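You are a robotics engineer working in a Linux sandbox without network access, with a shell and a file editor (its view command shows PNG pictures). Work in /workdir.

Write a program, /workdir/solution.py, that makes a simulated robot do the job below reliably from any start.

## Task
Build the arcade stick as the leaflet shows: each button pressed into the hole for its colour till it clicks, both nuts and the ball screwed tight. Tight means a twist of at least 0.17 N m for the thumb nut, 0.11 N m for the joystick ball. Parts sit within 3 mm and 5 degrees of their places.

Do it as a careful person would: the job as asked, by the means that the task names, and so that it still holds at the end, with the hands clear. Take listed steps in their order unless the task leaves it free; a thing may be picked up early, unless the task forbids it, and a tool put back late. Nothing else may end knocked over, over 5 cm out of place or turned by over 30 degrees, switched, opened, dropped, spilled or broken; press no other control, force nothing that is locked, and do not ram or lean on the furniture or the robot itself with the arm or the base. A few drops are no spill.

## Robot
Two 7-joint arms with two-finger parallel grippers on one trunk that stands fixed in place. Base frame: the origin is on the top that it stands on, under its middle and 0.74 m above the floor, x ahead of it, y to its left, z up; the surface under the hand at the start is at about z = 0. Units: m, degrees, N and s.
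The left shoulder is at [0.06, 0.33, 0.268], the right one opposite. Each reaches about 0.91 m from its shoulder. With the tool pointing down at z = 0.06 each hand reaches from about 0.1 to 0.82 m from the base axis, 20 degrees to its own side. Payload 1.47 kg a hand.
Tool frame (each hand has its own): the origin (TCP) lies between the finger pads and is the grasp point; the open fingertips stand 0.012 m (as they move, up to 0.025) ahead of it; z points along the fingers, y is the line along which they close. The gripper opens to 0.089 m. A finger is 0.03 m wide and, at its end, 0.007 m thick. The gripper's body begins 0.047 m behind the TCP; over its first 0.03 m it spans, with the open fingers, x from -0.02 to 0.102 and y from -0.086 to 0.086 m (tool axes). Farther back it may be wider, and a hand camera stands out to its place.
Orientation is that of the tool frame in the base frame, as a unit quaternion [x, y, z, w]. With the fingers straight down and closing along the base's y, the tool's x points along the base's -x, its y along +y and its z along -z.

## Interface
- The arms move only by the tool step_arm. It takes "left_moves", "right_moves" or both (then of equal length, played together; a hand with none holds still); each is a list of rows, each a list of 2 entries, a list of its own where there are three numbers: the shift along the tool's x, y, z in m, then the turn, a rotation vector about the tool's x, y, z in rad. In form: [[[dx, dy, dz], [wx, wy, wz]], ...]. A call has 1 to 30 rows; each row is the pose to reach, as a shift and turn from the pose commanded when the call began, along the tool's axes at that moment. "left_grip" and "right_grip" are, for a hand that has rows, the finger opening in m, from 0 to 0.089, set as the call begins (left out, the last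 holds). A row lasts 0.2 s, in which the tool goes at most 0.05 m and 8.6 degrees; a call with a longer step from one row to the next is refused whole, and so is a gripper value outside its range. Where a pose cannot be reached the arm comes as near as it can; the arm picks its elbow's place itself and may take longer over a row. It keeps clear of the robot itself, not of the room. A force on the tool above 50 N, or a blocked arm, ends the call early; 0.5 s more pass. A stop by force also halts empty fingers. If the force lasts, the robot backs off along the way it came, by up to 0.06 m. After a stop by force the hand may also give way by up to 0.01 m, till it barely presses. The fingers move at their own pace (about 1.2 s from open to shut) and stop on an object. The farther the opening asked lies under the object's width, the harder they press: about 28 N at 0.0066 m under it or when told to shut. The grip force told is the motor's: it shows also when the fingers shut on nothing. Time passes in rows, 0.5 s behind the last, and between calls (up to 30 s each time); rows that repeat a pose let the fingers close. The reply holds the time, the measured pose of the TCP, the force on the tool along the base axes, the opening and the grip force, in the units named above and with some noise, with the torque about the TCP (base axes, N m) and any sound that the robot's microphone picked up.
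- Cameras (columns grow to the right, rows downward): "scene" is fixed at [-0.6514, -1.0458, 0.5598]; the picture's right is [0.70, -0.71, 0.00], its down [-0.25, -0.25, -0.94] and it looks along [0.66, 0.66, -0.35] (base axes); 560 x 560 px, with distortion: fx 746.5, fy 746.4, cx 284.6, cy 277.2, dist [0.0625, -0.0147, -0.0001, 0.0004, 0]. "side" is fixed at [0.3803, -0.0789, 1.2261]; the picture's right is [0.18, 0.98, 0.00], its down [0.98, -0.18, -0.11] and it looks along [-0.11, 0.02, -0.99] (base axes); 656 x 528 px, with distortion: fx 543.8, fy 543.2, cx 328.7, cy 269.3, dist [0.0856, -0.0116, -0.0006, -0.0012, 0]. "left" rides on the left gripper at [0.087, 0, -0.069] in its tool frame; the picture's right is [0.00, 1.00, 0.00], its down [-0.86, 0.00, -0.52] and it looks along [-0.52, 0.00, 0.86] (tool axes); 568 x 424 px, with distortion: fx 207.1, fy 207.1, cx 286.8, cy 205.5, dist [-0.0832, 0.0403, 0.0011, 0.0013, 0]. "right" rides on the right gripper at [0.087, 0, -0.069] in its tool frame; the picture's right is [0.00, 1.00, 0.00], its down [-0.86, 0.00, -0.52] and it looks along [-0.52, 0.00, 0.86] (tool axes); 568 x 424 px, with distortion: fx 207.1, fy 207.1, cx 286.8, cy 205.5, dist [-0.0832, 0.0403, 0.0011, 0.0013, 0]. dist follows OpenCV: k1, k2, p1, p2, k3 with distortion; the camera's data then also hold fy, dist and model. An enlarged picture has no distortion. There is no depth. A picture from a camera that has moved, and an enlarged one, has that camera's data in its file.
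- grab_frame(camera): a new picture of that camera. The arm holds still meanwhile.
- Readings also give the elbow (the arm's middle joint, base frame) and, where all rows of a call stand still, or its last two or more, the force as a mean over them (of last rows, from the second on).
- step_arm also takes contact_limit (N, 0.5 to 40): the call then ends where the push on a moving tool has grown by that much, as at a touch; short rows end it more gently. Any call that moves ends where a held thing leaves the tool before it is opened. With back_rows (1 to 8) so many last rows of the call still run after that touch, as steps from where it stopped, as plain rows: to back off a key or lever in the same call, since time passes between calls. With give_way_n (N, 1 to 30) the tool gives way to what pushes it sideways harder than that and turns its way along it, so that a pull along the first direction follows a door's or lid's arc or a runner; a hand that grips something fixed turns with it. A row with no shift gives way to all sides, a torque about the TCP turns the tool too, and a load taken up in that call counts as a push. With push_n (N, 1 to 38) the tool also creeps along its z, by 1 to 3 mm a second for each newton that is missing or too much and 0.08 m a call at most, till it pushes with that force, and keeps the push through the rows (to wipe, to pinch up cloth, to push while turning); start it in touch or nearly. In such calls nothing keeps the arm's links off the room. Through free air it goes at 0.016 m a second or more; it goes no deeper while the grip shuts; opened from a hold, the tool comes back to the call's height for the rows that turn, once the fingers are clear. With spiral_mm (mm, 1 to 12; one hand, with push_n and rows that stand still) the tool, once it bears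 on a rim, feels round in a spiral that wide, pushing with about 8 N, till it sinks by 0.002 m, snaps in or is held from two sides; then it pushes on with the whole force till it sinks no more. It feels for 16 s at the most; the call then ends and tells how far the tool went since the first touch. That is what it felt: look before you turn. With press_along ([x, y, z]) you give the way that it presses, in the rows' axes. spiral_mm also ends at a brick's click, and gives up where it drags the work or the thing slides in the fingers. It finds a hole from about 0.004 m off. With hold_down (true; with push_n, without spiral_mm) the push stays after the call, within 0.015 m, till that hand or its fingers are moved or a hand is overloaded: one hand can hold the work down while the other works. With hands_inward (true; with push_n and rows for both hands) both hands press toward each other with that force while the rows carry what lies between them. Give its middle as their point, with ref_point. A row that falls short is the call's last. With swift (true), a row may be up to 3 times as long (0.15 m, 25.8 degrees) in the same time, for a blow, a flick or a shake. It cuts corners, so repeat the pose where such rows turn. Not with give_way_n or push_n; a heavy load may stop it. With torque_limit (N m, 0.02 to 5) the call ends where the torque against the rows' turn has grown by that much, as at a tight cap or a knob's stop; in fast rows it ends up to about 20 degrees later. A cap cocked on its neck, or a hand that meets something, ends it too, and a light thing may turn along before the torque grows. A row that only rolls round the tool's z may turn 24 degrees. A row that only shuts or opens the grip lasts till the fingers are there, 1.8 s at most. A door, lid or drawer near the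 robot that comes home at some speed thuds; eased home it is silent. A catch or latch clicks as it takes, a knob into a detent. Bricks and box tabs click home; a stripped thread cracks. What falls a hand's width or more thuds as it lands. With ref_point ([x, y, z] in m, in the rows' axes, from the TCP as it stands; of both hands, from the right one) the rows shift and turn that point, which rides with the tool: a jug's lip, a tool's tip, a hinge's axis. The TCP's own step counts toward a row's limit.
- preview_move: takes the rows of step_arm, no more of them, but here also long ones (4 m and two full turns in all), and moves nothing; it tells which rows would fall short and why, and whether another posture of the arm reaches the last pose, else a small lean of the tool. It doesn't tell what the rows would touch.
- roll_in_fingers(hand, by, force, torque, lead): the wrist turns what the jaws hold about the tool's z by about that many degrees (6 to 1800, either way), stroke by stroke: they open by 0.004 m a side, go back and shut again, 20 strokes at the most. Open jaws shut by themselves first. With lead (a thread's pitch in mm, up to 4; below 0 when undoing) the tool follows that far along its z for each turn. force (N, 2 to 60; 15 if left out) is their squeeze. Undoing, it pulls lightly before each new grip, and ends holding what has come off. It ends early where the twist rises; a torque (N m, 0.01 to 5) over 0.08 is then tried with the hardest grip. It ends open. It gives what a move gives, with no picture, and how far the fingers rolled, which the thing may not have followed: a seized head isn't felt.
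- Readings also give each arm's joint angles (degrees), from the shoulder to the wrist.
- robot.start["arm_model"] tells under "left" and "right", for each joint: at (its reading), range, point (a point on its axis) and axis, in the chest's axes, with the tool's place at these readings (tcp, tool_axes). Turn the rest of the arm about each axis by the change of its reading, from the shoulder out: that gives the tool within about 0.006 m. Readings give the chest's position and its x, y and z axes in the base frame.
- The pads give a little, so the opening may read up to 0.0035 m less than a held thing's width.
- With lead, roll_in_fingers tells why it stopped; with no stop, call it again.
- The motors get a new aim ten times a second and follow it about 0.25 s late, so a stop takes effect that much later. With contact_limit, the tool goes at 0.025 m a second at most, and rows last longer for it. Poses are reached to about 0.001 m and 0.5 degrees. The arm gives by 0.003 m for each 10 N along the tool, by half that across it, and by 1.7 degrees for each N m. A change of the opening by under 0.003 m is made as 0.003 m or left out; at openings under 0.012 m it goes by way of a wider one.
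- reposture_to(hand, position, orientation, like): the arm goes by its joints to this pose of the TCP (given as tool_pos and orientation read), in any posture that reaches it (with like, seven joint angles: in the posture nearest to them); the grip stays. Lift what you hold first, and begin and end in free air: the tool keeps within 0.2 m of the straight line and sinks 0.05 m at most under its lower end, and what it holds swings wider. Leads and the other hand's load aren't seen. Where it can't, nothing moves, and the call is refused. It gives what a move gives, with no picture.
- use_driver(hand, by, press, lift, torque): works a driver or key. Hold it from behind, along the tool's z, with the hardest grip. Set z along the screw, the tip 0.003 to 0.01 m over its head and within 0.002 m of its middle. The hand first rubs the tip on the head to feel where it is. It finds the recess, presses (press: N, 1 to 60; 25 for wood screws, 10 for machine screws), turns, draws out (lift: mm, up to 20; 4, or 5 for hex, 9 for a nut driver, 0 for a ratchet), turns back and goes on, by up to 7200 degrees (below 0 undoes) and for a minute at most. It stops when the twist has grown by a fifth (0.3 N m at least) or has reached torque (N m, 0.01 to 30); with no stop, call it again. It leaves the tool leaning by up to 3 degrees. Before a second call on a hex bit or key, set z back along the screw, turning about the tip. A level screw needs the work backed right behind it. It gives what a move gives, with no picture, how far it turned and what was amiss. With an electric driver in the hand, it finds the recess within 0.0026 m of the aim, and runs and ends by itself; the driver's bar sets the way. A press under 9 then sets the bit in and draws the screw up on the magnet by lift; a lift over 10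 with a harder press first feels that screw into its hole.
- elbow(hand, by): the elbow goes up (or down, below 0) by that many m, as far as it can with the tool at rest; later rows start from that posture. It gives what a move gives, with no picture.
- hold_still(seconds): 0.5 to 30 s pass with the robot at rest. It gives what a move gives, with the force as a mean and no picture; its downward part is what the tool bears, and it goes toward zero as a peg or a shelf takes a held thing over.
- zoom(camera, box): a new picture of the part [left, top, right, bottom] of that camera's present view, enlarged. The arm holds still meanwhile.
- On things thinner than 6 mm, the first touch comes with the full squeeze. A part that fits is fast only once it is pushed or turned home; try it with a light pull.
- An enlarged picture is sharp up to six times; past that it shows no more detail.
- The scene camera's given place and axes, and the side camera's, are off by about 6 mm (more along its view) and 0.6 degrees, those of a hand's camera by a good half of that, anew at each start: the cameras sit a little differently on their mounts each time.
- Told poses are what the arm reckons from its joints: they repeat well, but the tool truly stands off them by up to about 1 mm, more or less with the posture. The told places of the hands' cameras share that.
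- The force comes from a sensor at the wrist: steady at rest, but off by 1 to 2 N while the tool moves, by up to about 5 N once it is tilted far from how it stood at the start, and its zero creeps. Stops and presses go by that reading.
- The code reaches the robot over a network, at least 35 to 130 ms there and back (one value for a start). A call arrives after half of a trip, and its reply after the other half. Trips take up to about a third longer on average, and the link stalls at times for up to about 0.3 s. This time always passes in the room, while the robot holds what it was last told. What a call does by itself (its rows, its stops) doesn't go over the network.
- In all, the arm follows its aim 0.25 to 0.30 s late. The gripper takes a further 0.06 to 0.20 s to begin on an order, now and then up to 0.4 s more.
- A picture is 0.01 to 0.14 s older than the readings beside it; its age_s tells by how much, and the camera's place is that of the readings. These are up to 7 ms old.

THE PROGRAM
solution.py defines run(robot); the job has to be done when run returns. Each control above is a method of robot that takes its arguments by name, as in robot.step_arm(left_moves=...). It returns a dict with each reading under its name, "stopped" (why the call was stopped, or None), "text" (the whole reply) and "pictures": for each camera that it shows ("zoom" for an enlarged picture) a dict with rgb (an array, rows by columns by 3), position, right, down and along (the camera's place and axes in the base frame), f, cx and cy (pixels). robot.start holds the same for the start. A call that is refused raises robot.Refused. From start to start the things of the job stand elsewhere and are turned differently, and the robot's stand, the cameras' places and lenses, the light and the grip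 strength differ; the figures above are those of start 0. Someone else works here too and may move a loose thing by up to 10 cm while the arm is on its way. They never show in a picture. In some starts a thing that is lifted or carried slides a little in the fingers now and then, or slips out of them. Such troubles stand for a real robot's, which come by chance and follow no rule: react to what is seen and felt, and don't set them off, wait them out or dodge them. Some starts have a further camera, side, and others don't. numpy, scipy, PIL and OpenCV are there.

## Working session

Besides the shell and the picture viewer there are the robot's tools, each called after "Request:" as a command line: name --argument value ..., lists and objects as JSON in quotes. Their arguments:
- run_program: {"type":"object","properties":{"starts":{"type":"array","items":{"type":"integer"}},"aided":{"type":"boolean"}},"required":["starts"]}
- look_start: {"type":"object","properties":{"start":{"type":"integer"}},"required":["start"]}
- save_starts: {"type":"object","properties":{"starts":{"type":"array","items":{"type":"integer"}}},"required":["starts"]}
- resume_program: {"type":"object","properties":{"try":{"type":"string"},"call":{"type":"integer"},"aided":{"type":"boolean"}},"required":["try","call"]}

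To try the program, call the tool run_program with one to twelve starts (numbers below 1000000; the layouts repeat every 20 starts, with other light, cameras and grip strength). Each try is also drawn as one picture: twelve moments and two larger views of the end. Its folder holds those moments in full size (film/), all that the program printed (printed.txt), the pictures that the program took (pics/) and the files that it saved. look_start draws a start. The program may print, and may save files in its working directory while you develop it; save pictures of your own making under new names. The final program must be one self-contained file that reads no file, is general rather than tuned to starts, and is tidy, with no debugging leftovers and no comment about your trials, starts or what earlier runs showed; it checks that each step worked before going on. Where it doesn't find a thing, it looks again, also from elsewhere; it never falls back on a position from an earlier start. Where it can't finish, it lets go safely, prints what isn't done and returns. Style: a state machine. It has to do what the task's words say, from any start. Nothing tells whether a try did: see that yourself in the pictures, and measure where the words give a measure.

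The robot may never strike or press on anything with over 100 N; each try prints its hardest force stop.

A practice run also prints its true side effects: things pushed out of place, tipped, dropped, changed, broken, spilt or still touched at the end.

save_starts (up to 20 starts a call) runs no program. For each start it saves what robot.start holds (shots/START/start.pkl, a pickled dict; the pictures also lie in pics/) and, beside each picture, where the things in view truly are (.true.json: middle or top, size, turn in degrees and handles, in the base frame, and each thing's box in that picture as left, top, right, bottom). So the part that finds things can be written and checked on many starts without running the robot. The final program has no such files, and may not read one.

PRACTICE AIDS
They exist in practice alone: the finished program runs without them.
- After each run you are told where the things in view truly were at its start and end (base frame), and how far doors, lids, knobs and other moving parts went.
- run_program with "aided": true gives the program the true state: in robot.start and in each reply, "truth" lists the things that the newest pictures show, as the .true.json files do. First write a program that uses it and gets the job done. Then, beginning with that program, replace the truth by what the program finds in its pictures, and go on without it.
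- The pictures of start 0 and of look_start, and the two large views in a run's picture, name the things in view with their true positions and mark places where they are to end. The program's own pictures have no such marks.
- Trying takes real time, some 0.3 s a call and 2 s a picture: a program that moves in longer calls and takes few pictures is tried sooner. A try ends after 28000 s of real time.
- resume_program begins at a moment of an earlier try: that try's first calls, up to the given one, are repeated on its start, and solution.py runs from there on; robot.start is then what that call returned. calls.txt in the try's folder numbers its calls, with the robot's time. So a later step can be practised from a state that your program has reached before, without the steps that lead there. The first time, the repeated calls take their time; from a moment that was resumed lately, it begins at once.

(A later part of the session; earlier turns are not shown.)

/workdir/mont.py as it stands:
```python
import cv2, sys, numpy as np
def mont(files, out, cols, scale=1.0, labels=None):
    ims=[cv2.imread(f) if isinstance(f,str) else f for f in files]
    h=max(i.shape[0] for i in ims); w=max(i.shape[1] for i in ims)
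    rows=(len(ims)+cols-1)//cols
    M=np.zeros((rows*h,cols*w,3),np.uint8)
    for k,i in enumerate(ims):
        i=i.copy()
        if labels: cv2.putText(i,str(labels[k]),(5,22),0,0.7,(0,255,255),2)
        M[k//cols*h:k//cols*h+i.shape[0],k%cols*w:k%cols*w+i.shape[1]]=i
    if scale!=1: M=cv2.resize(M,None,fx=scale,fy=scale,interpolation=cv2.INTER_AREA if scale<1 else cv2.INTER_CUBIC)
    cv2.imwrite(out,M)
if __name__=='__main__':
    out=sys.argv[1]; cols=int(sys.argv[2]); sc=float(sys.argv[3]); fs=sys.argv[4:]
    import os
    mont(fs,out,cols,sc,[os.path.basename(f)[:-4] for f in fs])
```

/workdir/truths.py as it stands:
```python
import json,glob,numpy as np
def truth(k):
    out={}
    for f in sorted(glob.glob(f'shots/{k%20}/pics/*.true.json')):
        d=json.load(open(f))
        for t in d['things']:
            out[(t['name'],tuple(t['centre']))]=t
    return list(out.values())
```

```bash
cd /workdir && cat src/s6_plan.py; cat off.py; cat dev.py
```

```text
# ---------------------------------------------------------------- which arm takes a part how, and by which way

PANEL_HOLE_PAIRS = [((-15, 5), (61, -20)), ((-15, 5), (23, -20)), ((-15, 5), (-15, -35)), ((-15, -35), (23, 20))]
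LEANS = (0, -30, 25, 60)  # from the camera nearly on the table to the gripper's back nearly on it
RELAY_COST = 3.0
THREAD_STROKE = 160


@dataclass
class Grasp:
    """The tool's pose in the part's frame, and the fingers' opening round the part and on it."""
    tool: Pose
    opening: float
    width: float
    cost: float = 0.0
    can_seat: bool = True
    swing: float = 0.0


@dataclass
class Move:
    arm: Arm
    grasp: Grasp
    start: Pose
    goal: Pose
    cost: float
    seats: bool = True


def pinch(frame, width, cost=0.0, can_seat=True):
    """The grasp that has the middle between the fingertips at frame."""
    return Grasp(frame @ Pose([0, 0, -fingertips(width)]), width + 20 * MM, width, cost, can_seat)


def panel_grasps(pose):
    """The leaning fingers dip a corner each into two holes."""
    depth = min(10.5 * MM, pose.p[2] + 2 * MM)
    for pair in PANEL_HOLE_PAIRS:
        for a, b in (np.array(pair) * MM, np.array(pair[::-1]) * MM):
            span = gap(a, b)
            tool = tool_at([*(a + b) / 2, -depth], heading(b - a) + 90, 45) @ Pose([15 * MM, 0, -fingertips(span - 30 * MM)])
            for swing in (0, 30, -30, 60, -60):
                yield Grasp(tool, span - 9 * MM, span - 27 * MM, 0.05 / span + abs(swing) / 60, True, swing)


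def leaning_grasps(part, yaw):
    """The fingers take the part's waist with their lower corner, which stays off what the part rests on."""
    kind = part.kind
    tilt = part.pose.tilt if kind is not BOARD and part.pose.tilt > 2 else 0
    support = part.pose(UP * CARD.z1)[2] if kind is BOARD else part.skin[:, 2].min()
    depth = part.pose(UP * kind.waist * MM)[2] - support - 1.5 * MM
    from_tip = np.clip(0.45 * depth, 3.5 * MM, 7 * MM)
    for lean, side in itertools.product(LEANS, (1, -1) if 0 < tilt < 178 else (1,)):
        sine, cosine = abs(np.sin(np.radians(lean))), np.cos(np.radians(lean))
        from_edge = min(15 * MM, (depth - from_tip * cosine) / max(sine, 1e-6))
        if from_edge > 3 * MM and (lean or tilt):
            frame = tool_at(UP * kind.waist * MM, yaw, lean - side * tilt) @ Pose([np.sign(lean) * (15 * MM - from_edge), 0, from_tip])
            yield pinch(frame, kind.girth * MM, 0.5 + abs(lean) / 100, False)


def grasps(part):
    kind = part.kind
    if kind is PANEL:
        yield from panel_grasps(part.pose)
        return
    for yaw in (0, 180) if kind is BOARD else (0,):
        yield pinch(tool_at(UP * kind.tips * MM, yaw), kind.width * MM)
        yield from leaning_grasps(part, yaw)
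    for yaw in (90, 270) if kind is BOARD else ():
        yield pinch(tool_at(UP * kind.tips * MM, yaw), 2 * BLOCK.half[0], 0.5)
    if kind in SMALL_KINDS and 60 < part.pose.tilt < 120:
        length = kind.skin[:, 2].max()
        for side in (1, -1):
            by_its_ends = Pose([5 * MM, 0, length / 2], np.array([[0, side, 0], [0, 0, side], [1, 0, 0]]).T)
            yield pinch(by_its_ends, length, 1.0, False)


def release_opening(kind, grasp):
    """Just wide enough to let go."""
    return grasp.opening - 3 * MM if kind is PANEL else grasp.width + (12 if kind in (BOARD, JOYSTICK) else 7) * MM


def ramp(value, scale):
    return np.maximum(0.0, value / scale) ** 2


class Planner:
    """Chooses the arm, the grasp and the place to bring a part to."""

    def __init__(self, arms, scene):
        self.arms, self.scene = arms, scene
        self.failed = []

    def other(self, arm):
        return next(other for other in self.arms if other is not arm)

    def distance_cost(self, arm, point):
        radius, apart = gap(point, arm.base), gap(point, self.other(arm).base)
        return ramp(0.22 - radius, 0.05) + ramp(0.125 - radius, 0.004) + ramp(radius - 0.55, 0.06) + ramp(0.26 - apart, 0.035)

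    def strain(self, arm, tool, swing):
        """How awkward a pose is for an arm."""
        cost = self.distance_cost(arm, tool([0, 0, -0.2]))
        q = None if cost > 12 else arm.chain.posture(tool, swing)
        if q is None:
            return np.inf
        tried = [difference(tool, pose) for who, pose in self.failed if who is arm]
        return (cost + turned_over(q) + (q[6] / 150) ** 4 + ramp(abs(q[4]) - 70, 60) * (not turned_over(q))
                + sum(4.0 for distance, angle in tried if distance < 25 * MM and angle < 20))

    def best_pose(self, arm, grasp, poses, bodies, slack=0.5 * MM, turn=None):
        """The cost and the best of these poses of a part.

        The fingers may reach a few times slack below the table, and turn is the hand's wanted turn."""
        tools = [pose @ grasp.tool for pose in poses]
        skin = gripper_skin(grasp.opening)
        points = np.array([tool(skin) for tool in tools])
        costs = ramp(-points[..., 2].min(axis=1), slack)
        costs[costs > 6] = np.inf
        known, unknown = self.scene.clearance(points[costs < np.inf], bodies)
        costs[costs < np.inf] += 4 * np.exp(-known / (3 * MM)) + 4 * np.exp(-unknown / (12 * MM))
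        costs += ramp(np.array([abs(tool.R[2, 1]) for tool in tools]) - 0.2, 0.15)
        if turn is not None:
            costs += [((arm.bearing(tool)[2] - turn) / 20) ** 2 for tool in tools]
        best = (np.inf, poses[0])
        for k in np.argsort(costs):
            if costs[k] < best[0]:
                best = min(best, (costs[k] + self.strain(arm, tools[k], grasp.swing), poses[k]), key=lambda entry: entry[0])
        return best

    def moves(self, arm, part, goals, seats):
        """The ways of bringing a part to one of the goals in one grip."""
        kind, bodies = part.kind, self.scene.bodies(but=part)
        for grasp in grasps(part):
            if seats and not grasp.can_seat:
                continue
            first, start = self.best_pose(arm, grasp, kind.same_poses(part.pose), bodies)
            if first < np.inf:
                slim = replace(grasp, opening=release_opening(kind, grasp))
                turn = THREAD_STROKE / 2 if seats and kind in TIGHT else None
                second, end = self.best_pose(arm, slim, goals, bodies, 5 * MM, turn)
                if second < np.inf and (kind is not PANEL or self.same_posture(arm, grasp, start, end)):
                    yield Move(arm, grasp, start, end, first + second + grasp.cost, seats)

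    @staticmethod
    def same_posture(arm, grasp, start, end):
        """Whether the wrist needn't turn over between the two."""
        a, b = (arm.chain.posture(pose @ grasp.tool, grasp.swing) for pose in (start, end))
        return abs(a[2] - b[2]) < 20 and abs(a[4] - b[4]) < 130 and abs(a[6] - b[6]) < 170

    def rest_for(self, part, arm, then):
        """A free place where arm can put the part down and then can take it up; a toppled part needs more room."""
        places, room = self.scene.free_places(part.kind.radius + 20 * MM, part)
        toppled = part.pose.tilt > 45
        costs = (self.distance_cost(arm, places) + self.distance_cost(then, places) + gap(places, part.pose.p)
                 + gap(places, self.scene.case.p) + ramp(0.05 + 0.04 * toppled - room, 0.03)
                 + toppled * ramp(0.36 - gap(places, arm.base), 0.05))
        return flat(*places[np.argmin(costs)], self.scene.case.yaw) if len(places) else None

    def rest_near(self, part, arm, grasp):
        """A free place and turn for putting down a part that is in the hand."""
        rest = self.rest_for(part, arm, arm)
        cost, pose = (np.inf, None) if rest is None else self.best_pose(
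            arm, grasp, part.kind.same_poses(rest), self.scene.bodies(), 5 * MM)
        return pose if cost < np.inf else part.pose

    def relays(self, part, seat):
        """Moves that put the part down again: within better reach, upright, or on its side on the way to that."""
        kind = part.kind
        then = min(self.arms, key=lambda arm: self.distance_cost(arm, seat.p))
        for arm in self.arms:
            rest = self.rest_for(part, arm, then)
            if rest is None:
                continue
            moved = Part(kind, rest)
            onward = min((move.cost for move in self.moves(then, moved, kind.same_poses(seat), True)), default=np.inf)
            choices = [(RELAY_COST, kind.same_poses(rest))]
            if part.pose.tilt > 45:
                across = heading(rest.p - arm.base) + np.array([90, -90])
                choices.append((5 * RELAY_COST, [kind.resting(rest.p, yaw, 90) @ flat(0, 0, 0, spin)
                                                 for yaw in across for spin in (0, 180)]))
            for extra, goals in choices:
                for move in self.moves(arm, part, goals, False):
                    yield replace(move, cost=move.cost + extra + onward)

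    def plan(self, part, seat):
        """The best next move for a part on its way to its seat."""
        options = [move for arm in self.arms for move in self.moves(arm, part, part.kind.same_poses(seat), True)]
        if part.kind is not PANEL and min((move.cost for move in options), default=np.inf) > RELAY_COST:
            options += self.relays(part, seat)
        return min((move for move in options if move.cost < np.inf), key=lambda move: move.cost, default=None)


class Router:
    """Finds ways for the hand. They are made of knots: azimuth and radius round the arm's base, and share of the turn."""

    def __init__(self, planner):
        self.planner, self.scene, self.grid = planner, planner.scene, planner.scene.grid

    def routes(self, arm, end, load=None):
        """Lists of poses from the arm's aim to end, the best first. load is a held part and the tool's pose in its frame.

        A held part stays low and off holes and other parts, so that it comes to no harm if it falls."""
        part, grip = load or (None, None)
        skin, tops = gripper_skin(arm.width), self.scene.tops(but=part)
        ways = [self.ring_way(arm, end, 0.0, 1.0), self.ring_way(arm, end, 0.26, 0.40)]
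        if part is None:
            tops = np.maximum(tops, max((other.skin[:, 2].max() for other in self.scene.loose), default=0.0)) + 7 * MM
        else:
            skin = np.concatenate([skin, grip.inverse()(part.kind.skin)])
            ways += [self.safe_way(arm, end, part.kind.radius, tops)] * (part.kind is not PANEL)
        tops = cv2.dilate(np.where(tops > 0.3, 0.07, tops), disc(3)) + 5 * MM
        paths = [self.lifted(self.sweep(arm, end, knots), skin, tops, part is None) + [end] for knots in ways]
        peaks = [max(pose.p[2] for pose in path) for path in paths]
        return paths[2:] + (paths[:2] if peaks[0] < peaks[1] + 30 * MM else paths[1::-1])

    @staticmethod
    def ring_way(arm, end, inner, outer):
        """In or out to a ring between these radii, round it, and on to end."""
        (azimuth0, radius0, _), (azimuth1, radius1, _) = arm.bearing(arm.aim), arm.bearing(end)
        ring0, ring1 = np.clip([radius0, radius1], inner, outer)
        return np.array([[azimuth0, radius0, 0], [azimuth0, ring0, 0], [azimuth1, ring1, 1], [azimuth1, radius1, 1]])

    def safe_way(self, arm, end, radius, tops):
        """The way along which a part of that radius would fall least far."""
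        cover = disc((max(radius, 22 * MM) + 20 * MM) / self.grid.step)
        needed = np.maximum(cv2.dilate(tops, cover), cv2.dilate(tops, disc(0.13 / self.grid.step)) - 0.08)
        fall = needed - cv2.erode(tops, cover)
        cost = 1 + fall / (6 * MM) + 5 * np.minimum(self.planner.distance_cost(arm, self.grid.xy), 100)
        places = uniform_filter1d(self.grid.cheapest_way(cost, arm.aim.p, end.p), 5, axis=0, mode="nearest")
        places = np.vstack([arm.aim.p[:2], places[4:-3:4], end.p[:2]]) - arm.base[:2]
        return np.column_stack([heading(places.T), gap(places, [0, 0]), np.linspace(0, 1, len(places))])

    @staticmethod
    def sweep(arm, end, knots):
        """Poses at short steps along the knots; a tool that leans far turns the short way."""
        start = arm.aim
        (azimuth0, _, turn0), (azimuth1, _, turn1) = arm.bearing(start), arm.bearing(end)
        if start.R[2, 2] > -0.8:
            turn1 = turn0 + azimuth0 - azimuth1 + wrap(tool_yaw(end) - tool_yaw(start))
        leans = [Pose(R=about_z(-tool_yaw(pose)) @ pose.R) for pose in (start, end)]
        turning = abs(turn1 - turn0) + difference(*leans)[1]
        poses = [start]
        for a, b in zip(knots, knots[1:]):
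            swing, stretch, share = np.abs(b - a)
            count = int(np.ceil(max(np.hypot(np.radians(swing) * max(a[1], b[1]), stretch) / 0.024, (swing + share * turning) / 8)))
            for azimuth, radius, share in np.linspace(a, b, count + 1)[1:]:
                place = arm.polar(azimuth, radius, start.p[2] + (end.p[2] - start.p[2]) * share).p
                poses.append(Pose(place, about_z(azimuth + 180 + turn0 + (turn1 - turn0) * share) @ between(*leans, share).R))
        return poses

    def lifted(self, poses, skin, tops, no_lower):
        """The poses, each at the height at which these points of the hand clear the tops."""
        points = np.array([pose(skin) for pose in poses])
        heights = np.array([pose.p[2] for pose in poses])
        needed = maximum_filter1d(heights + (self.grid.read(tops, points) - points[..., 2]).max(axis=1), 3)
        needed = np.maximum(needed, heights) if no_lower else needed
        return [pose.raised(height - pose.p[2]) for pose, height in zip(poses, needed)]
from scipy.optimize import least_squares
import json,glob,os,pickle,zlib,re,io
for f in sorted(glob.glob('src/s*.py')): exec(compile(open(f).read(),f,'exec'))
from mont import mont
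from truths import truth
def bgr(rgb): return np.clip(rgb,0,255).astype(np.uint8)[...,::-1].copy()
def draw(view,pose,groups,reach=1e-3,blockers=(),s=2):
    im=cv2.resize(bgr(view.rgb),None,fx=s,fy=s,interpolation=cv2.INTER_CUBIC)
    m=match_edges(view,pose,groups,reach,blockers)
    for p,q,f in zip(view.project(pose(m.points)),m.pixels,m.found):
        cv2.circle(im,tuple(np.int32(((p+.5)*s-.5)*16)),20,(0,255,255),-1,cv2.LINE_AA,4)
        if f: cv2.circle(im,tuple(np.int32(((q+.5)*s-.5)*16)),14,(255,0,255),-1,cv2.LINE_AA,4)
    return im
def dfit(view,kind,pose,reach=1e-3,blockers=(),s=1):
    model=kind.model if isinstance(kind,Kind) else kind
    return draw(view,pose,model(pose.inverse()(view.pose.p)),reach,blockers,s)
C20={k:Pose(*v) for k,v in pickle.load(open('my/cases20.pkl','rb')).items()}
_s=pickle.load(open('shots/5/start.pkl','rb')); _chest=Pose(_s['chest position'],np.array(_s['chest axes']).T)
ch={h:Chain(_s['arm_model'][h],_chest) for h in('left','right')}
_P={}
def rpic(run,n):
    if run not in _P: _P[run]=pickle.load(open(f'runs/{run}/pics.pkl','rb'))
    p=dict(_P[run][n]); f=glob.glob(f'runs/{run}/p{n:04d}.*')[0]; p['rgb']=cv2.imread(f)[...,::-1].copy(); return p
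def cal(run):
    c,p=pickle.load(open(f'runs/{run}/cal.pkl','rb')); return {h:c[h][0] for h in c},{h:c[h][1] for h in c},Pose(*p)
def cview(run,n):
    M,G,_=cal(run); p=rpic(run,n); return View(p,p['width'],M[p['hand']],G[p['hand']])
def mm(p): return np.round(np.asarray(p)*1e3,2)
def show(T): return f'{mm(T.p)} yaw {T.yaw:.2f} tilt {T.tilt:.2f}'
np.set_printoptions(suppress=True,linewidth=170)
def dims(make,p0,views,pose,free=(1,1,.3),reach=(3,2,1.2,.8),prior=3.):
    """fit shape parameters p (mm) and the place; make(p) -> model"""
    x=np.r_[p0,0,0,0].astype(float); n=len(p0); x0=x.copy()
    for r in reach:
        P=pose.shifted(x[n:]*MM); eyes=[P.inverse()(v.pose.p) for v in views]
        ms=[match_edges(v,P,make(x[:n])(e),r*MM) for v,e in zip(views,eyes)]
        def err(y):
            Q=pose.shifted(y[n:]*MM); out=[]
            for v,e,m in zip(views,eyes,ms):
                pts=np.concatenate([g.points for g in make(y[:n])(e)])
                if len(pts)<=m.index.max(): return np.full(N,1e3)
                out.append((np.sum((v.project(Q(pts[m.index]))-m.pixels)*m.normals,1)/m.scale*1e3)[m.found]/.1)
            return np.concatenate(out+[(y[:n]-x0[:n])/prior,y[n:]/np.array(free)/3])
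        N=sum(m.found.sum() for m in ms)+len(x)
        x=least_squares(err,x,loss='soft_l1',diff_step=None).x
    return x[:n].round(2),pose.shifted(x[n:]*MM),np.median(np.abs(err(x)))*.1
class Fake:
    class Refused(Exception): pass
def job_at(run,n):
    st=pickle.loads(zlib.decompress(open(sorted(glob.glob('runs/*_start'+run.split('_start')[1]+'/start.pkl'))[-1],'rb').read())); r=Fake(); r.start=st
    class L(pickle.Unpickler):
        def persistent_load(s,i):
            return {'kind':lambda:next(k for k in KIT if k.name==i[1]),'g':lambda:globals()[i[1]],'robot':lambda:r,'none':lambda:None,'reply':lambda:st,'lens':lambda:View(st['pictures'][i[1]],OPEN),'grid':lambda:Scene([]).grid}[i[0]]()
    return L(io.BytesIO(zlib.decompress(open(f'runs/{run}/state{n:04d}.pkl','rb').read()))).load()


# ---- development wrapper (not part of the final program)
import pickle, base64, zlib, traceback, io, sys, time
STATE = None
class Logged:
    def __init__(s, robot):
        s._r = robot; s.Refused = robot.Refused; s.start = dict(robot.start); s.n = 0; s.f = open('log.txt', 'w'); s.t = s.start.get('t', 0)
        if STATE:
            first = STATE['start']; s.n = STATE['call']
            s.start = {**first, **{k: v for k, v in s.start.items() if k != 'pictures'}, 'pictures': first['pictures']}
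        global LOG; LOG = s
    def note(s, *a):
        print(*a, file=s.f); s.f.flush()
    def __getattr__(s, name):
        def call(**k):
            s.n += 1
            h = k.get('hand') or k.get('camera') or ('left' if 'left_moves' in k else 'right')
            opts = ' '.join(f"{a.replace('left_', '').replace('right_', '').replace('contact_limit', 'lim')}={round(b, 4) if isinstance(b, float) else b}" for a, b in k.items() if a not in ('hand', 'camera', 'left_moves', 'right_moves', 'position', 'orientation', 'like', 'box'))
            try: r = getattr(s._r, name)(**k)
            except s.Refused as e:
                s.note(f'#{s.n} {name} {h} REFUSED {e}'); raise
            s.t = r.get('t', s.t)
            if name in ('grab_frame', 'zoom'):
                p = dict(r['pictures']['zoom' if name == 'zoom' else h]); del p['rgb']; p['hand'] = h; p['width'] = s.last[h+'_width']
                s.note(f'#{s.n} {name[:4]} {h[0]}')
                PICS[s.n] = p
                cv2.imwrite(f'p{s.n:04d}.jpg', r['pictures']['zoom' if name == 'zoom' else h]['rgb'][..., ::-1], [cv2.IMWRITE_JPEG_QUALITY, 97, cv2.IMWRITE_JPEG_SAMPLING_FACTOR, cv2.IMWRITE_JPEG_SAMPLING_FACTOR_444])
                return r
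            extra = [l for l in r['text'].split('\n') if not l.startswith(('left_', 'right_', 'chest', 't:', 'stops so far', 'left joints', 'right joints'))]
            if h+'_tool_pos' in r:
                s.last = r
                f = lambda v, d: ','.join(f'{x:.{d}f}' for x in v)
                s.note(f"#{s.n} {s.t:.0f}s {name[:4]} {h[0]} {opts} p {f(np.array(r[h+'_tool_pos'])*1e3, 1)} q {f(r[h+'_joint angles'], 0)} F {f(r[h+'_ft_force'], 0)} w {r[h+'_width']*1e3:.1f}/{r[h+'_finger_force']:.0f}", *[e.replace('the force on the tool changed by as much as was asked', 'TOUCH').split('; the commanded pose')[0] for e in (extra or [r['stopped'] or ''])])
            else: s.note(f'#{s.n} {name[:4]} {h[0]}', *[e for e in extra if 'every row is in reach' not in e])
            return r
        return call
PICS = {}
def note(*a): LOG.note('>>', *a)
np.set_printoptions(suppress=True)
def mm(p): return np.round(np.asarray(p)*1e3, 1)
def show(T): return f'{mm(T.p)} yaw {T.yaw:.1f} tilt {T.tilt:.1f}'
_fit_model = fit_model
def fit_model(model, guess, views, *a, **k):
    f = _fit_model(model, guess, views, *a, **k); who = sys._getframe(1).f_code.co_name
    who = sys._getframe(3).f_code.co_name if who == '<genexpr>' else who
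    if who not in ('identify', 'find_plate', 'find_case', 'lying_poses'):
        name = next((kind.name for kind in KIT if kind.model is model), 'case')
        note(f' fit {who} {name} {show(f.pose)} moved {mm(guess.inverse()(f.pose.p))} sup {f.support:.2f} n {f.count}')
    return f
_add = Scene.add
def add(self, part):
    note(' add', part.kind.name, show(part.pose)); _add(self, part)
Scene.add = add
class Saver(pickle.Pickler):
    def persistent_id(s, o):
        if isinstance(o, Kind): return ('kind', o.name)
        if isinstance(o, type) and o.__module__ == __name__ and globals().get(o.__name__) is o: return ('g', o.__name__)
        if isinstance(o, Logged): return ('robot',)
        if isinstance(o, View): return ('lens', next(a.name for a in JOB.arms if a.lens is o))
        if isinstance(o, Grid): return ('grid',)
        if any(o is a.reply for a in JOB.arms): return ('reply',)
        if o is JOB.scene.room and o is not None: return ('none',)
class Loader(pickle.Unpickler):
    def persistent_load(s, i):
        return {'kind': lambda: next(k for k in KIT if k.name == i[1]), 'g': lambda: globals()[i[1]], 'robot': lambda: LOG, 'none': lambda: None, 'reply': lambda: LOG.start,
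                'lens': lambda: View(LOG.start['pictures'][i[1]], OPEN), 'grid': lambda: Scene([]).grid}[i[0]]()
def logged_state(name, method):
    def state(self):
        extra = ''
        if name == 'approach': extra = f'{self.kind.name} {self.arm.name} cost {self.move.cost:.1f} seats {self.move.seats} swing {self.move.grasp.swing} from {show(self.move.start)} to {show(self.move.goal)}'
        if name in ('press', 'thread', 'check', 'recover', 'tighten') and self.grip is not None: extra = f'foot {mm(self.target.inverse()(self.held.p))}'
        LOG.note(f'== {name.upper()} after #{LOG.n} {extra}')
        b = io.BytesIO(); Saver(b).dump(self); open(f'state{LOG.n:04d}.pkl', 'wb').write(zlib.compress(b.getvalue(), 1)) if name in ('choose', 'align', 'recover', 'tighten', 'approach', 'insert', 'press', 'thread', 'pick', 'search', 'carry') and not SAVED.get(LOG.n) else None
        SAVED[LOG.n] = SAVED.get(LOG.n) or name in ('choose', 'recover')
        try: return method(self)
        except Trouble as e: LOG.note('!! TROUBLE', name, e); raise
    return state
SAVED = {}
for _s in State:
    if hasattr(Job, _s.name.lower()): setattr(Job, _s.name.lower(), logged_state(_s.name.lower(), getattr(Job, _s.name.lower())))
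def run(robot):
    global JOB
    r = Logged(robot); r.last = r.start
    if not STATE:
        st = {k: v for k, v in robot.start.items() if k != 'truth'}; st['pictures'] = {h: {**st['pictures'][h], 'rgb': st['pictures'][h]['rgb']*0} for h in ('left', 'right')}
        open('start.pkl', 'wb').write(zlib.compress(pickle.dumps(st)))
    try:
        if STATE: JOB = Loader(io.BytesIO(zlib.decompress(STATE['state']))).load()
        else: JOB = Job(r)
        HOOK(JOB)
        JOB.run()
    except Exception: print(traceback.format_exc()[-900:]); r.note(traceback.format_exc())
    finally:
        pickle.dump(PICS, open('pics.pkl', 'wb'))
        pickle.dump(({a.name: (a.mount, a.gains) for a in JOB.arms}, (JOB.scene.case.p, JOB.scene.case.R)), open('cal.pkl', 'wb'))
        print(f'calls {r.n} time {r.t:.0f}s cpu {time.process_time():.0f}s hues', JOB.scout.hues)
def HOOK(job): pass
```

```bash
cd /workdir && cat src/s2_models.py | sed -n 1,275p; grep -n "def \|^class " src/s1_geom.py
```

```text
# ---------------------------------------------------------------- what tells a part from its background
# Each contrast is higher on the part, and scaled so that a step of 1 is the weakest true edge.

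TABLE_RGB = np.array([160.0, 132.0, 92.0])
HUES = {"wood": (0.17, 0.01), "grey": (0.02, 0.005), "orange": (0.44, -0.025), "red": (0.40, -0.18),
        "teal": (-0.24, 0.14), "green": (-0.04, 0.20), "navy": (-0.15, -0.03), "purple": (-0.08, -0.15)}


def chroma(rgb):
    """Warmth and greenness, which don't change with shade."""
    return rgb @ np.float32([[1, -0.5], [0, 1], [-1, -0.5]]) / (rgb.sum(axis=-1, keepdims=True) + 12)


def hue_masks(rgb):
    nearest = np.argmin(np.linalg.norm(chroma(rgb)[..., None, :] - np.float32(list(HUES.values())), axis=-1), axis=-1)
    return {name: nearest == k for k, name in enumerate(HUES)}


def tinted(name):
    return lambda rgb: -np.linalg.norm(chroma(rgb) - HUES[name], axis=-1) / 0.04


def grey(rgb):
    return -chroma(rgb)[..., 0] / 0.02


def reddish(rgb):
    """Holds also where glare turns a flat red face pink."""
    return chroma(rgb) @ np.float32([0.5, -1]) / 0.04


def bright(rgb):
    return np.log(rgb.mean(axis=-1) + 8) / 0.06


def dark(rgb):
    return -bright(rgb)


def darkest(rgb):
    """Like dark, but blind to the edges of shadows next to a black part."""
    level = dark(rgb)
    return np.maximum(level, level.max(axis=-1, keepdims=True) - 8)


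def any_change(rgb):
    """For edges that may go either way."""
    return np.concatenate([chroma(rgb) / 0.02, bright(rgb)[..., None]], axis=-1)


# ---------------------------------------------------------------- the kit
# The case and the panel share their axes: x runs from the joystick to the buttons, y toward START.

def box(x, y, length, width, z0, z1, count=12):
    return Box(*np.array([x, y, length, width, z0, z1]) * MM, count)


def cylinder(x, y, diameter, z0, z1, count=32):
    return Cylinder(*np.array([x, y, diameter, z0, z1]) * MM, count)


SHAFT_AT = (-85, -8)
STUDS_AT = [(-122, 62), (122, -62)]
START_AT = (-35, 52)
BUTTONS_AT = [(-15, 5), (23, 20), (61, 20), (99, 14), (-15, -35), (23, -20), (61, -20), (99, -26)]
FLOOR_Z, RAIL_Z, RIM_Z, PANEL_Z, STUD_Z = 8, 11, 46, 50, 60

CASE = box(0, 0, 280, 160, 0, RIM_Z, (30, 16))
CASE_INSIDE = box(0, 0, 268, 148, FLOOR_Z, RIM_Z, (30, 16))
POSTS = [cylinder(*at, 16, FLOOR_Z, RIM_Z) for at in STUDS_AT]
RAILS = [box(40, y, 140.6, 4.7, FLOOR_Z, RAIL_Z, (20, 1)) for y in (18.5, -29.5)]
POCKET = box(*SHAFT_AT, 61.4, 61.4, FLOOR_Z, 17, 10)
POCKET_INSIDE = box(*SHAFT_AT, 55, 55, FLOOR_Z, 17, 10)


def over_the_rim(edges, eye):
    """Keeps the edges inside the case that its walls don't hide."""
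    ray = eye - edges.points
    crossing = edges.points + ray * ((CASE.z1 - edges.points[:, 2]) / ray[:, 2])[:, None]
    return edges.where(CASE_INSIDE.covers(crossing, -2 * MM) & ~hidden(edges.points, eye, POSTS))


def case_model(eye):
    rim = CASE.ring(CASE.z1)
    rim.where(np.sum(rim.outward * (eye - rim.points), axis=1) < 0)
    black = [POCKET.outline(eye), POCKET_INSIDE.outline(eye, True)] + [rail.outline(eye) for rail in RAILS]
    return ([rim.shown_by(grey), CASE_INSIDE.ring(CASE.z1, True).shown_by(bright)]
            + [over_the_rim(edges, eye).shown_by(darkest) for edges in black])


PLATE = box(0, 0, 280, 160, -4, 0, (30, 18))
HOLES = {at: cylinder(*at, size, -4, 0, int(size)) for size, places in
         ((30.2, BUTTONS_AT), (24, [START_AT]), (22, [SHAFT_AT]), (7.5, STUDS_AT)) for at in places}


def panel_model(eye):
    """The panel's frame lies in its upper face."""
    return [edges.shown_by(tinted("navy"))
            for edges in [PLATE.outline(eye)] + [hole.outline(eye, True) for hole in HOLES.values()]]


CARD = box(0, 0, 144, 76, 0, 1.6, (24, 14))
CARD_HOLES = [cylinder(x, 28, 6, 0, 1.6, 16) for x in (-62, 62)]
BLOCK = box(0, 0, 32, 16, 1.6, 13.6, (8, 4))


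def board_model(eye):
    green = tinted("green")
    card = [CARD.outline(eye)] + [hole.outline(eye, True) for hole in CARD_HOLES]
    return ([edges.where(~hidden(edges.points, eye, [BLOCK])).shown_by(green) for edges in card]
            + [BLOCK.outline(eye).shown_by(lambda rgb: -green(rgb))])


BODY = box(0, 0, 54, 54, 0, 36.5, 14)
SHAFT = [cylinder(0, 0, 9, 36.5, 69), cylinder(0, 0, 6, 69, 78)]


def joystick_model(eye):
    """A black box with a thin metal top."""
    if eye[2] < BODY.z1 + 10 * MM:
        shaft = SHAFT[0].flanks(eye)
        return ([edges.shown_by(darkest) for edges in BODY.ends(eye) + [BODY.flanks(eye)]]
                + [shaft.where(~hidden(shaft.points, eye, [BODY])).shown_by(any_change)])
    top = BODY.ring(BODY.z1)
    front = np.sum(top.outward * (eye - top.points), axis=1) > 0
    return [top.where(~front & ~hidden(top.points, eye, SHAFT)).shown_by(any_change),
            BODY.ring(BODY.z1 - 1.5 * MM).where(front).shown_by(bright),
            BODY.ring(BODY.z0).where(front).shown_by(darkest), BODY.flanks(eye).shown_by(darkest),
            SHAFT[0].flanks(eye).shown_by(any_change)]


def face_ring(solid, eye, hole=False):
    """The rim of the end that faces the eye, if that shows well."""
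    z, side = (solid.z1, 1) if eye[2] > solid.z1 else (solid.z0, -1)
    shows = side * unit(eye - UP * z)[2] > 0.3
    return solid.ring(z, hole).where(np.full(solid.count, shows)).shown_by(any_change)


def round_model(solids, contrast, bore):
    """The outline of a turned part, with the mouth of its bore."""
    def model(eye):
        return silhouette(solids, eye, contrast) + [face_ring(bore, eye, True)]
    return model


def button_solids(size):
    """The body, the flange, the cap and the sole of a button for a hole of that size."""
    return [cylinder(0, 0, size - 0.6, 4.2, 21), cylinder(0, 0, size + 3, 21, 24.4),
            cylinder(0, 0, size - 5.2, 24.4, 30), cylinder(0, 0, size - 5.4, 0.2, 0.4)]


def button_model(size, hue):
    solids = button_solids(size)
    chamfer = [cylinder(0, 0, size - 5.4, 0.3, 4.2), cylinder(0, 0, size - 3.6, 1.7, 4.2), cylinder(0, 0, size - 1.8, 3.2, 4.2)]

    def model(eye):
        facing = np.sum(solids[0].rim()[1] * eye[:2], axis=1) > 0
        rims = [face_ring(solid, eye).where(facing) for solid in (solids[1:3] if eye[2] > 15 * MM else solids[1::2])]
        return silhouette(solids, eye, tinted(hue), chamfer) + rims
    return model


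NUT = cylinder(0, 0, 24.7, 4, 13, 50)
NUT_COLLAR = cylinder(0, 0, 18, 0, 4)
NUT_BORE = cylinder(0, 0, 6.6, 0, 13, 16)
SLEEVE = cylinder(0, 0, 14, 0, 30, 24)
SLEEVE_BORE = cylinder(0, 0, 10, 0, 30, 16)
WASHER = cylinder(0, 0, 38, 0, 2.5, 48)
WASHER_BORE = cylinder(0, 0, 15, 0, 2.5, 24)
BALL_RADIUS = 17.35 * MM
BALL_CENTRE = UP * 16 * MM
BALL_BORE = cylinder(0, 0, 6.5, 0, 10, 16)
BALL_HULL = [cylinder(0, 0, 34.7, 9, 23), cylinder(0, 0, 28, 4, 28), cylinder(0, 0, 17, 0, 33.4)]


def nut_model(eye):
    """Mainly the end that faces the eye shows: its sides mirror the table."""
    if unit(eye)[2] > 0.6:
        return [face_ring(NUT, eye), face_ring(NUT_BORE, eye, True)]
    if unit(eye)[2] < -0.6:
        rim = face_ring(NUT, eye)
        return [rim.where(~hidden(rim.points, eye, [NUT_COLLAR])), face_ring(NUT_COLLAR, eye), face_ring(NUT_BORE, eye, True)]
    return silhouette([NUT, NUT_COLLAR], eye, any_change) + [face_ring(NUT_BORE, eye, True)]


def ball_model(eye):
    toward = unit(eye - BALL_CENTRE)
    across = unit(np.cross(toward, [0.6, 0.8, 0.01]))
    angle = np.arange(48)[:, None] * 2 * np.pi / 48
    outward = np.cos(angle) * across + np.sin(angle) * np.cross(toward, across)
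    sine = BALL_RADIUS / np.linalg.norm(eye - BALL_CENTRE)
    points = BALL_CENTRE + BALL_RADIUS * (sine * toward + np.sqrt(1 - sine ** 2) * outward)
    return [Edges(points, np.cross(toward, outward), outward, tinted("red"), points[:, 2] > 1 * MM),
            BALL_BORE.ring(0, True).where(np.full(BALL_BORE.count, unit(eye)[2] < -0.3)).shown_by(bright)]


@dataclass(eq=False)
class Kind:
    """A kind of part. Its frame lies in its foot; lengths without a unit are in mm."""
    name: str
    hue: str
    model: object
    hull: list  # the main solid first
    width: float = 0  # between the fingers, in the grip that seats it
    tips: float = 0  # height of the fingertips over its foot, in that grip
    girth: float = 0  # between the fingers, in a leaning grip
    waist: float = 0  # height at which that grip takes it
    symmetry: int = 15  # a turn that leaves it the same
    rests: tuple = (0,)  # heights that it is commonly found at
    lying: float = 90  # its tilt when it lies on its side

    def __post_init__(self):
        self.skin = np.concatenate([solid.skin() for solid in self.hull])
        self.middle = UP * (self.hull[0].z0 + self.hull[0].z1) / 2
        self.radius = gap(self.skin, self.middle).max()

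    def resting(self, place, yaw=0.0, tilt=0.0):
        """Its pose when it rests on place."""
        R = tipped(yaw, tilt)
        return Pose(place - np.append((R @ self.middle)[:2], (self.skin @ R[2]).min()), R)

    def same_poses(self, pose):
        """The poses that can't be told from this one."""
        if self in SMALL_KINDS and 2 < pose.tilt < 178:
            pose = Pose(pose.p, tipped(heading(pose.R[:, 2]), pose.tilt))
        return [pose @ flat(0, 0, 0, yaw) for yaw in range(0, 360, self.symmetry)]


def button_kind(name, hue, size):
    return Kind(name, hue, button_model(size, hue), button_solids(size), size - 6, 25, size + 3, 22.7, lying=84)


BOARD = Kind("board", "green", board_model, [CARD, BLOCK], 16, 4, 16, 9, symmetry=360)
JOYSTICK = Kind("joystick", "grey", joystick_model, [BODY] + SHAFT, 54, 20, 54, 22, symmetry=90)
PANEL = Kind("panel", "navy", panel_model, [PLATE], symmetry=360)
THUMB_NUT = Kind("thumb nut", "grey", nut_model, [NUT, NUT_COLLAR], 24.5, 4.5, 24.5, 8.5, rests=(0, 8))
START = button_kind("start button", "red", 24)
BUTTONS = {hue: button_kind(f"{hue} button".replace("grey", "white"), hue, 30) for hue in ("orange", "teal", "purple", "grey")}
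SHAFT_SLEEVE = Kind("sleeve", "red", round_model([SLEEVE], tinted("red"), SLEEVE_BORE), [SLEEVE], 14, 15, 14, 23, rests=(0, 8))
DUST_WASHER = Kind("washer", "red", round_model([WASHER], reddish, WASHER_BORE), [WASHER], 38, -1, 38, 1.5, rests=(0, 18))
BALL = Kind("ball", "red", ball_model, BALL_HULL, 34, 8, 34, 16)
SMALL_KINDS = [THUMB_NUT, START, *BUTTONS.values(), SHAFT_SLEEVE, DUST_WASHER, BALL]
KIT = {kind: 2 if kind is THUMB_NUT or kind in BUTTONS.values() else 1 for kind in [BOARD, JOYSTICK, PANEL] + SMALL_KINDS}
LAID_IN = (BOARD, JOYSTICK, PANEL, SHAFT_SLEEVE, DUST_WASHER)
TIGHT = {THUMB_NUT: 0.25, BALL: 0.17}  # N m, half as much again as the least that is tight


@dataclass(eq=False)
class Part:
    kind: Kind
    pose: Pose

    @property
    def body(self):
        return self.pose, self.kind.hull

    @property
    def skin(self):
        return self.pose(self.kind.skin)


def seat(kind, at, z):
    """A part in its place, in the case's frame."""
    return Part(kind, Pose(np.array([*at, z]) * MM))


def leaflet_steps(hues):
    """All parts in their seats, in the leaflet's order."""
    return ([seat(BOARD, (40, 0), RAIL_Z), seat(JOYSTICK, SHAFT_AT, FLOOR_Z), seat(PANEL, (0, 0), PANEL_Z)]
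            + [seat(THUMB_NUT, at, PANEL_Z) for at in STUDS_AT]
            + [seat(START, START_AT, PANEL_Z - 21)]
            + [seat(BUTTONS[hue], at, PANEL_Z - 21) for hue, at in zip(hues, BUTTONS_AT)]
            + [seat(SHAFT_SLEEVE, SHAFT_AT, 44.5), seat(DUST_WASHER, SHAFT_AT, PANEL_Z), seat(BALL, SHAFT_AT, 78)])
18:def rotation(vector):
22:def rotation_vector(matrix):
26:def about_z(degrees):
30:def tipped(yaw, tilt):
35:def wrap(degrees, period=360.0):
39:def heading(vector):
43:def unit(vector):
47:def gap(a, b):
52:class Pose:
55:    def __init__(self, p=(0, 0, 0), R=None):
59:    def __matmul__(self, other):
62:    def __call__(self, points):
65:    def inverse(self):
68:    def nudged(self, twist):
72:    def shifted(self, shift):
75:    def raised(self, height):
79:    def yaw(self):
83:    def tilt(self):
87:def flat(x, y, z=0.0, yaw=0.0):
94:class Edges:
102:    def where(self, keep):
106:    def shown_by(self, contrast):
111:class Prism:
115:    def rim(self):
118:    def beside(self, points):
122:    def span(self, start, direction):
125:    def limbs(self, eye):
129:    def hit(self, start, direction, near=-np.inf, far=np.inf):
137:    def ring(self, z, hole=False):
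143:    def outline(self, eye, hole=False):
155:    def ends(self, eye):
161:    def grown(self, margin):
164:    def distance(self, points):
168:    def covers(self, points, margin=0.0):
171:    def skin(self):
178:    def flanks(self, eye):
187:class Box(Prism):
188:    def __init__(self, x, y, length, width, z0, z1, count=12):
192:    def beside(self, points):
195:    def grown(self, margin):
198:    def rim(self):
208:    def span(self, start, direction):
213:    def limbs(self, eye):
219:class Cylinder(Prism):
220:    def __init__(self, x, y, diameter, z0, z1, count=32):
224:    def beside(self, points):
227:    def grown(self, margin):
230:    def rim(self):
235:    def span(self, start, direction):
243:    def limbs(self, eye):
249:def hidden(points, eye, solids):
256:def behind(points, eye, bodies):
265:def silhouette(solids, eye, contrast, fillers=()):
287:def fingertips(opening):
292:def gripper_solids(opening):
303:def gripper_skin(opening):
315:class View:
318:    def __init__(self, picture, opening, mount=np.zeros(6), gains=np.ones(3)):
331:    def pixels(self, local):
342:    def project(self, points):
345:    def on_plane(self, pixels, z):
355:    def sees(self, points, margin=2.0):
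361:    def colours(self, pixels):
371:class Match:
381:    def errors(self, camera_from_model):
386:def match_edges(view, pose, groups, reach, blockers=()):
427:def solve(errors, start, sigma, noise):
440:def freedom(shift=(10, 10, 0), turn=(0, 0, 10)):
446:class Fit:
453:def fit_model(model, guess, views, sigma, reach=4 * MM, blockers=(), mount=None):
462:    def cameras(x):
465:    def errors(x, found_only=True):
```

```bash
cd /workdir && ls runs | tail -8; grep -n "^==\|^!!" runs/030_start85/log.txt | sed -n 1,120p | cut -c1-200
```

```text
027_start66
027_start68
027_start69
027_start71
028_start40
029_start40
030_start81
030_start85
1:== PREPARE after #0 
7:== CALIBRATE after #5 
33:== SURVEY after #28 
120:== CHOOSE after #93 
121:== APPROACH after #93 board left cost 1.2 seats True swing 0.0 from [446.1 171.   10.9] yaw 165.9 tilt 10.8 to [ 249.2 -140.2   11. ] yaw -90.6 tilt 0.0
126:== LOCATE after #97 
134:== PICK after #101 
139:!! TROUBLE pick the board has left the fingers
140:== RECOVER after #105 foot [-314.7  194.4   13.1]
143:== SEARCH after #107 
153:== CHOOSE after #113 
154:== APPROACH after #113 board left cost 1.2 seats True swing 0.0 from [445.5 171.8  11.7] yaw 165.7 tilt 10.9 to [ 249.2 -140.2   11. ] yaw -90.6 tilt 0.0
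159:== LOCATE after #117 
167:== PICK after #121 
173:== CARRY after #125 
178:== ALIGN after #129 
185:== INSERT after #133 
187:== CHECK after #134 foot [ 0.5 -0.4 -0.2]
192:== CHOOSE after #137 
193:== APPROACH after #137 joystick right cost 0.3 seats True swing 0.0 from [409.   21.7  -2.2] yaw -140.6 tilt 0.0 to [240.5 -14.7   8.7] yaw -89.6 tilt 0.0
201:== LOCATE after #144 
209:== PICK after #149 
215:== CARRY after #153 
218:== ALIGN after #155 
225:== INSERT after #159 
227:== CHECK after #160 foot [-0.4  0.6  0.5]
232:== CHOOSE after #163 
233:== APPROACH after #163 panel right cost 2.6 seats True swing 0 from [227.3 210.5  27.4] yaw -100.5 tilt 0.0 to [249.  -99.9  50. ] yaw -90.4 tilt 0.0
247:== LOCATE after #175 
255:== PICK after #179 
261:== CARRY after #183 
264:== ALIGN after #185 
273:== INSERT after #191 
275:!! TROUBLE insert the panel stands 8.7 mm over its seat
276:== RECOVER after #192 foot [-0.1  0.3  8.7]
278:== ALIGN after #193 
280:!! TROUBLE align the panel has left the fingers
281:== RECOVER after #194 foot [-0.1 -0.4 48.5]
284:== SEARCH after #196 
297:== CHOOSE after #205 
298:== APPROACH after #205 panel left cost 2.0 seats True swing 0 from [ 253.9 -103.4   57.9] yaw -92.1 tilt 3.0 to [ 250.1 -101.6   49.5] yaw -90.4 tilt 0.0
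304:== LOCATE after #210 
313:== PICK after #215 
319:== CARRY after #219 
322:== ALIGN after #221 
331:== INSERT after #227 
333:!! TROUBLE insert the panel stands 8.6 mm over its seat
334:== RECOVER after #228 foot [0.2 0.3 8.6]
336:== ALIGN after #229 
338:!! TROUBLE align the panel has left the fingers
339:== RECOVER after #230 foot [ 0.1  0.1 47.7]
342:== SEARCH after #232 
352:== CHOOSE after #238 
353:== APPROACH after #238 panel left cost 2.1 seats True swing 0 from [ 248.2 -106.3   64.3] yaw -90.6 tilt 0.0 to [ 250.1 -101.6   49.5] yaw -90.4 tilt 0.0
360:== LOCATE after #244 
369:== PICK after #249 
375:== CARRY after #253 
378:== ALIGN after #255 
387:== INSERT after #261 
389:!! TROUBLE insert the panel stands 8.9 mm over its seat
390:== RECOVER after #262 foot [-0.2  0.4  8.9]
392:== ALIGN after #263 
401:== INSERT after #269 
403:!! TROUBLE insert the panel stands 15.3 mm over its seat
404:== RECOVER after #270 foot [ 0.1 -0.5 15.3]
406:== ALIGN after #271 
415:== INSERT after #277 
417:!! TROUBLE insert the panel stands 8.8 mm over its seat
418:== RECOVER after #278 foot [-0.1  0.8  8.8]
420:== CARRY after #279 
423:== SET_DOWN after #281 
427:== SEARCH after #284 
437:== CHOOSE after #290 
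438:== APPROACH after #290 panel right cost 2.5 seats True swing 0 from [ 245.3 -107.    66.6] yaw -91.5 tilt 0.0 to [ 250.1 -101.6   49.5] yaw -90.4 tilt 0.0
446:== LOCATE after #297 
455:== PICK after #302 
461:== CARRY after #306 
464:== ALIGN after #308 
473:== INSERT after #314 
475:!! TROUBLE insert the panel stands 14.3 mm over its seat
476:== RECOVER after #315 foot [-0.2  0.1 14.3]
478:== ALIGN after #316 
484:!! TROUBLE align the right hand was stopped short: stopped in row 4 (right hand): the held thing left the tool; the commanded pose is now the measured one
485:== RECOVER after #320 foot [-3.3  0.4 19.8]
488:== SEARCH after #322 
500:== CHOOSE after #330 
501:== APPROACH after #330 panel right cost 2.7 seats True swing 0 from [ 226.9 -103.7   57.7] yaw -105.2 tilt 3.1 to [ 250.1 -101.6   49.5] yaw -90.4 tilt 0.0
505:== LOCATE after #333 
514:== PICK after #338 
520:== CARRY after #342 
523:== ALIGN after #344 
532:== INSERT after #350 
534:!! TROUBLE insert the panel stands 15.0 mm over its seat
535:== RECOVER after #351 foot [-1.  -0.7 15. ]
537:== ALIGN after #352 
539:!! TROUBLE align the panel has left the fingers
540:== RECOVER after #353 foot [ 0.3 -0.1 47.2]
541:== STOP after #353 
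```

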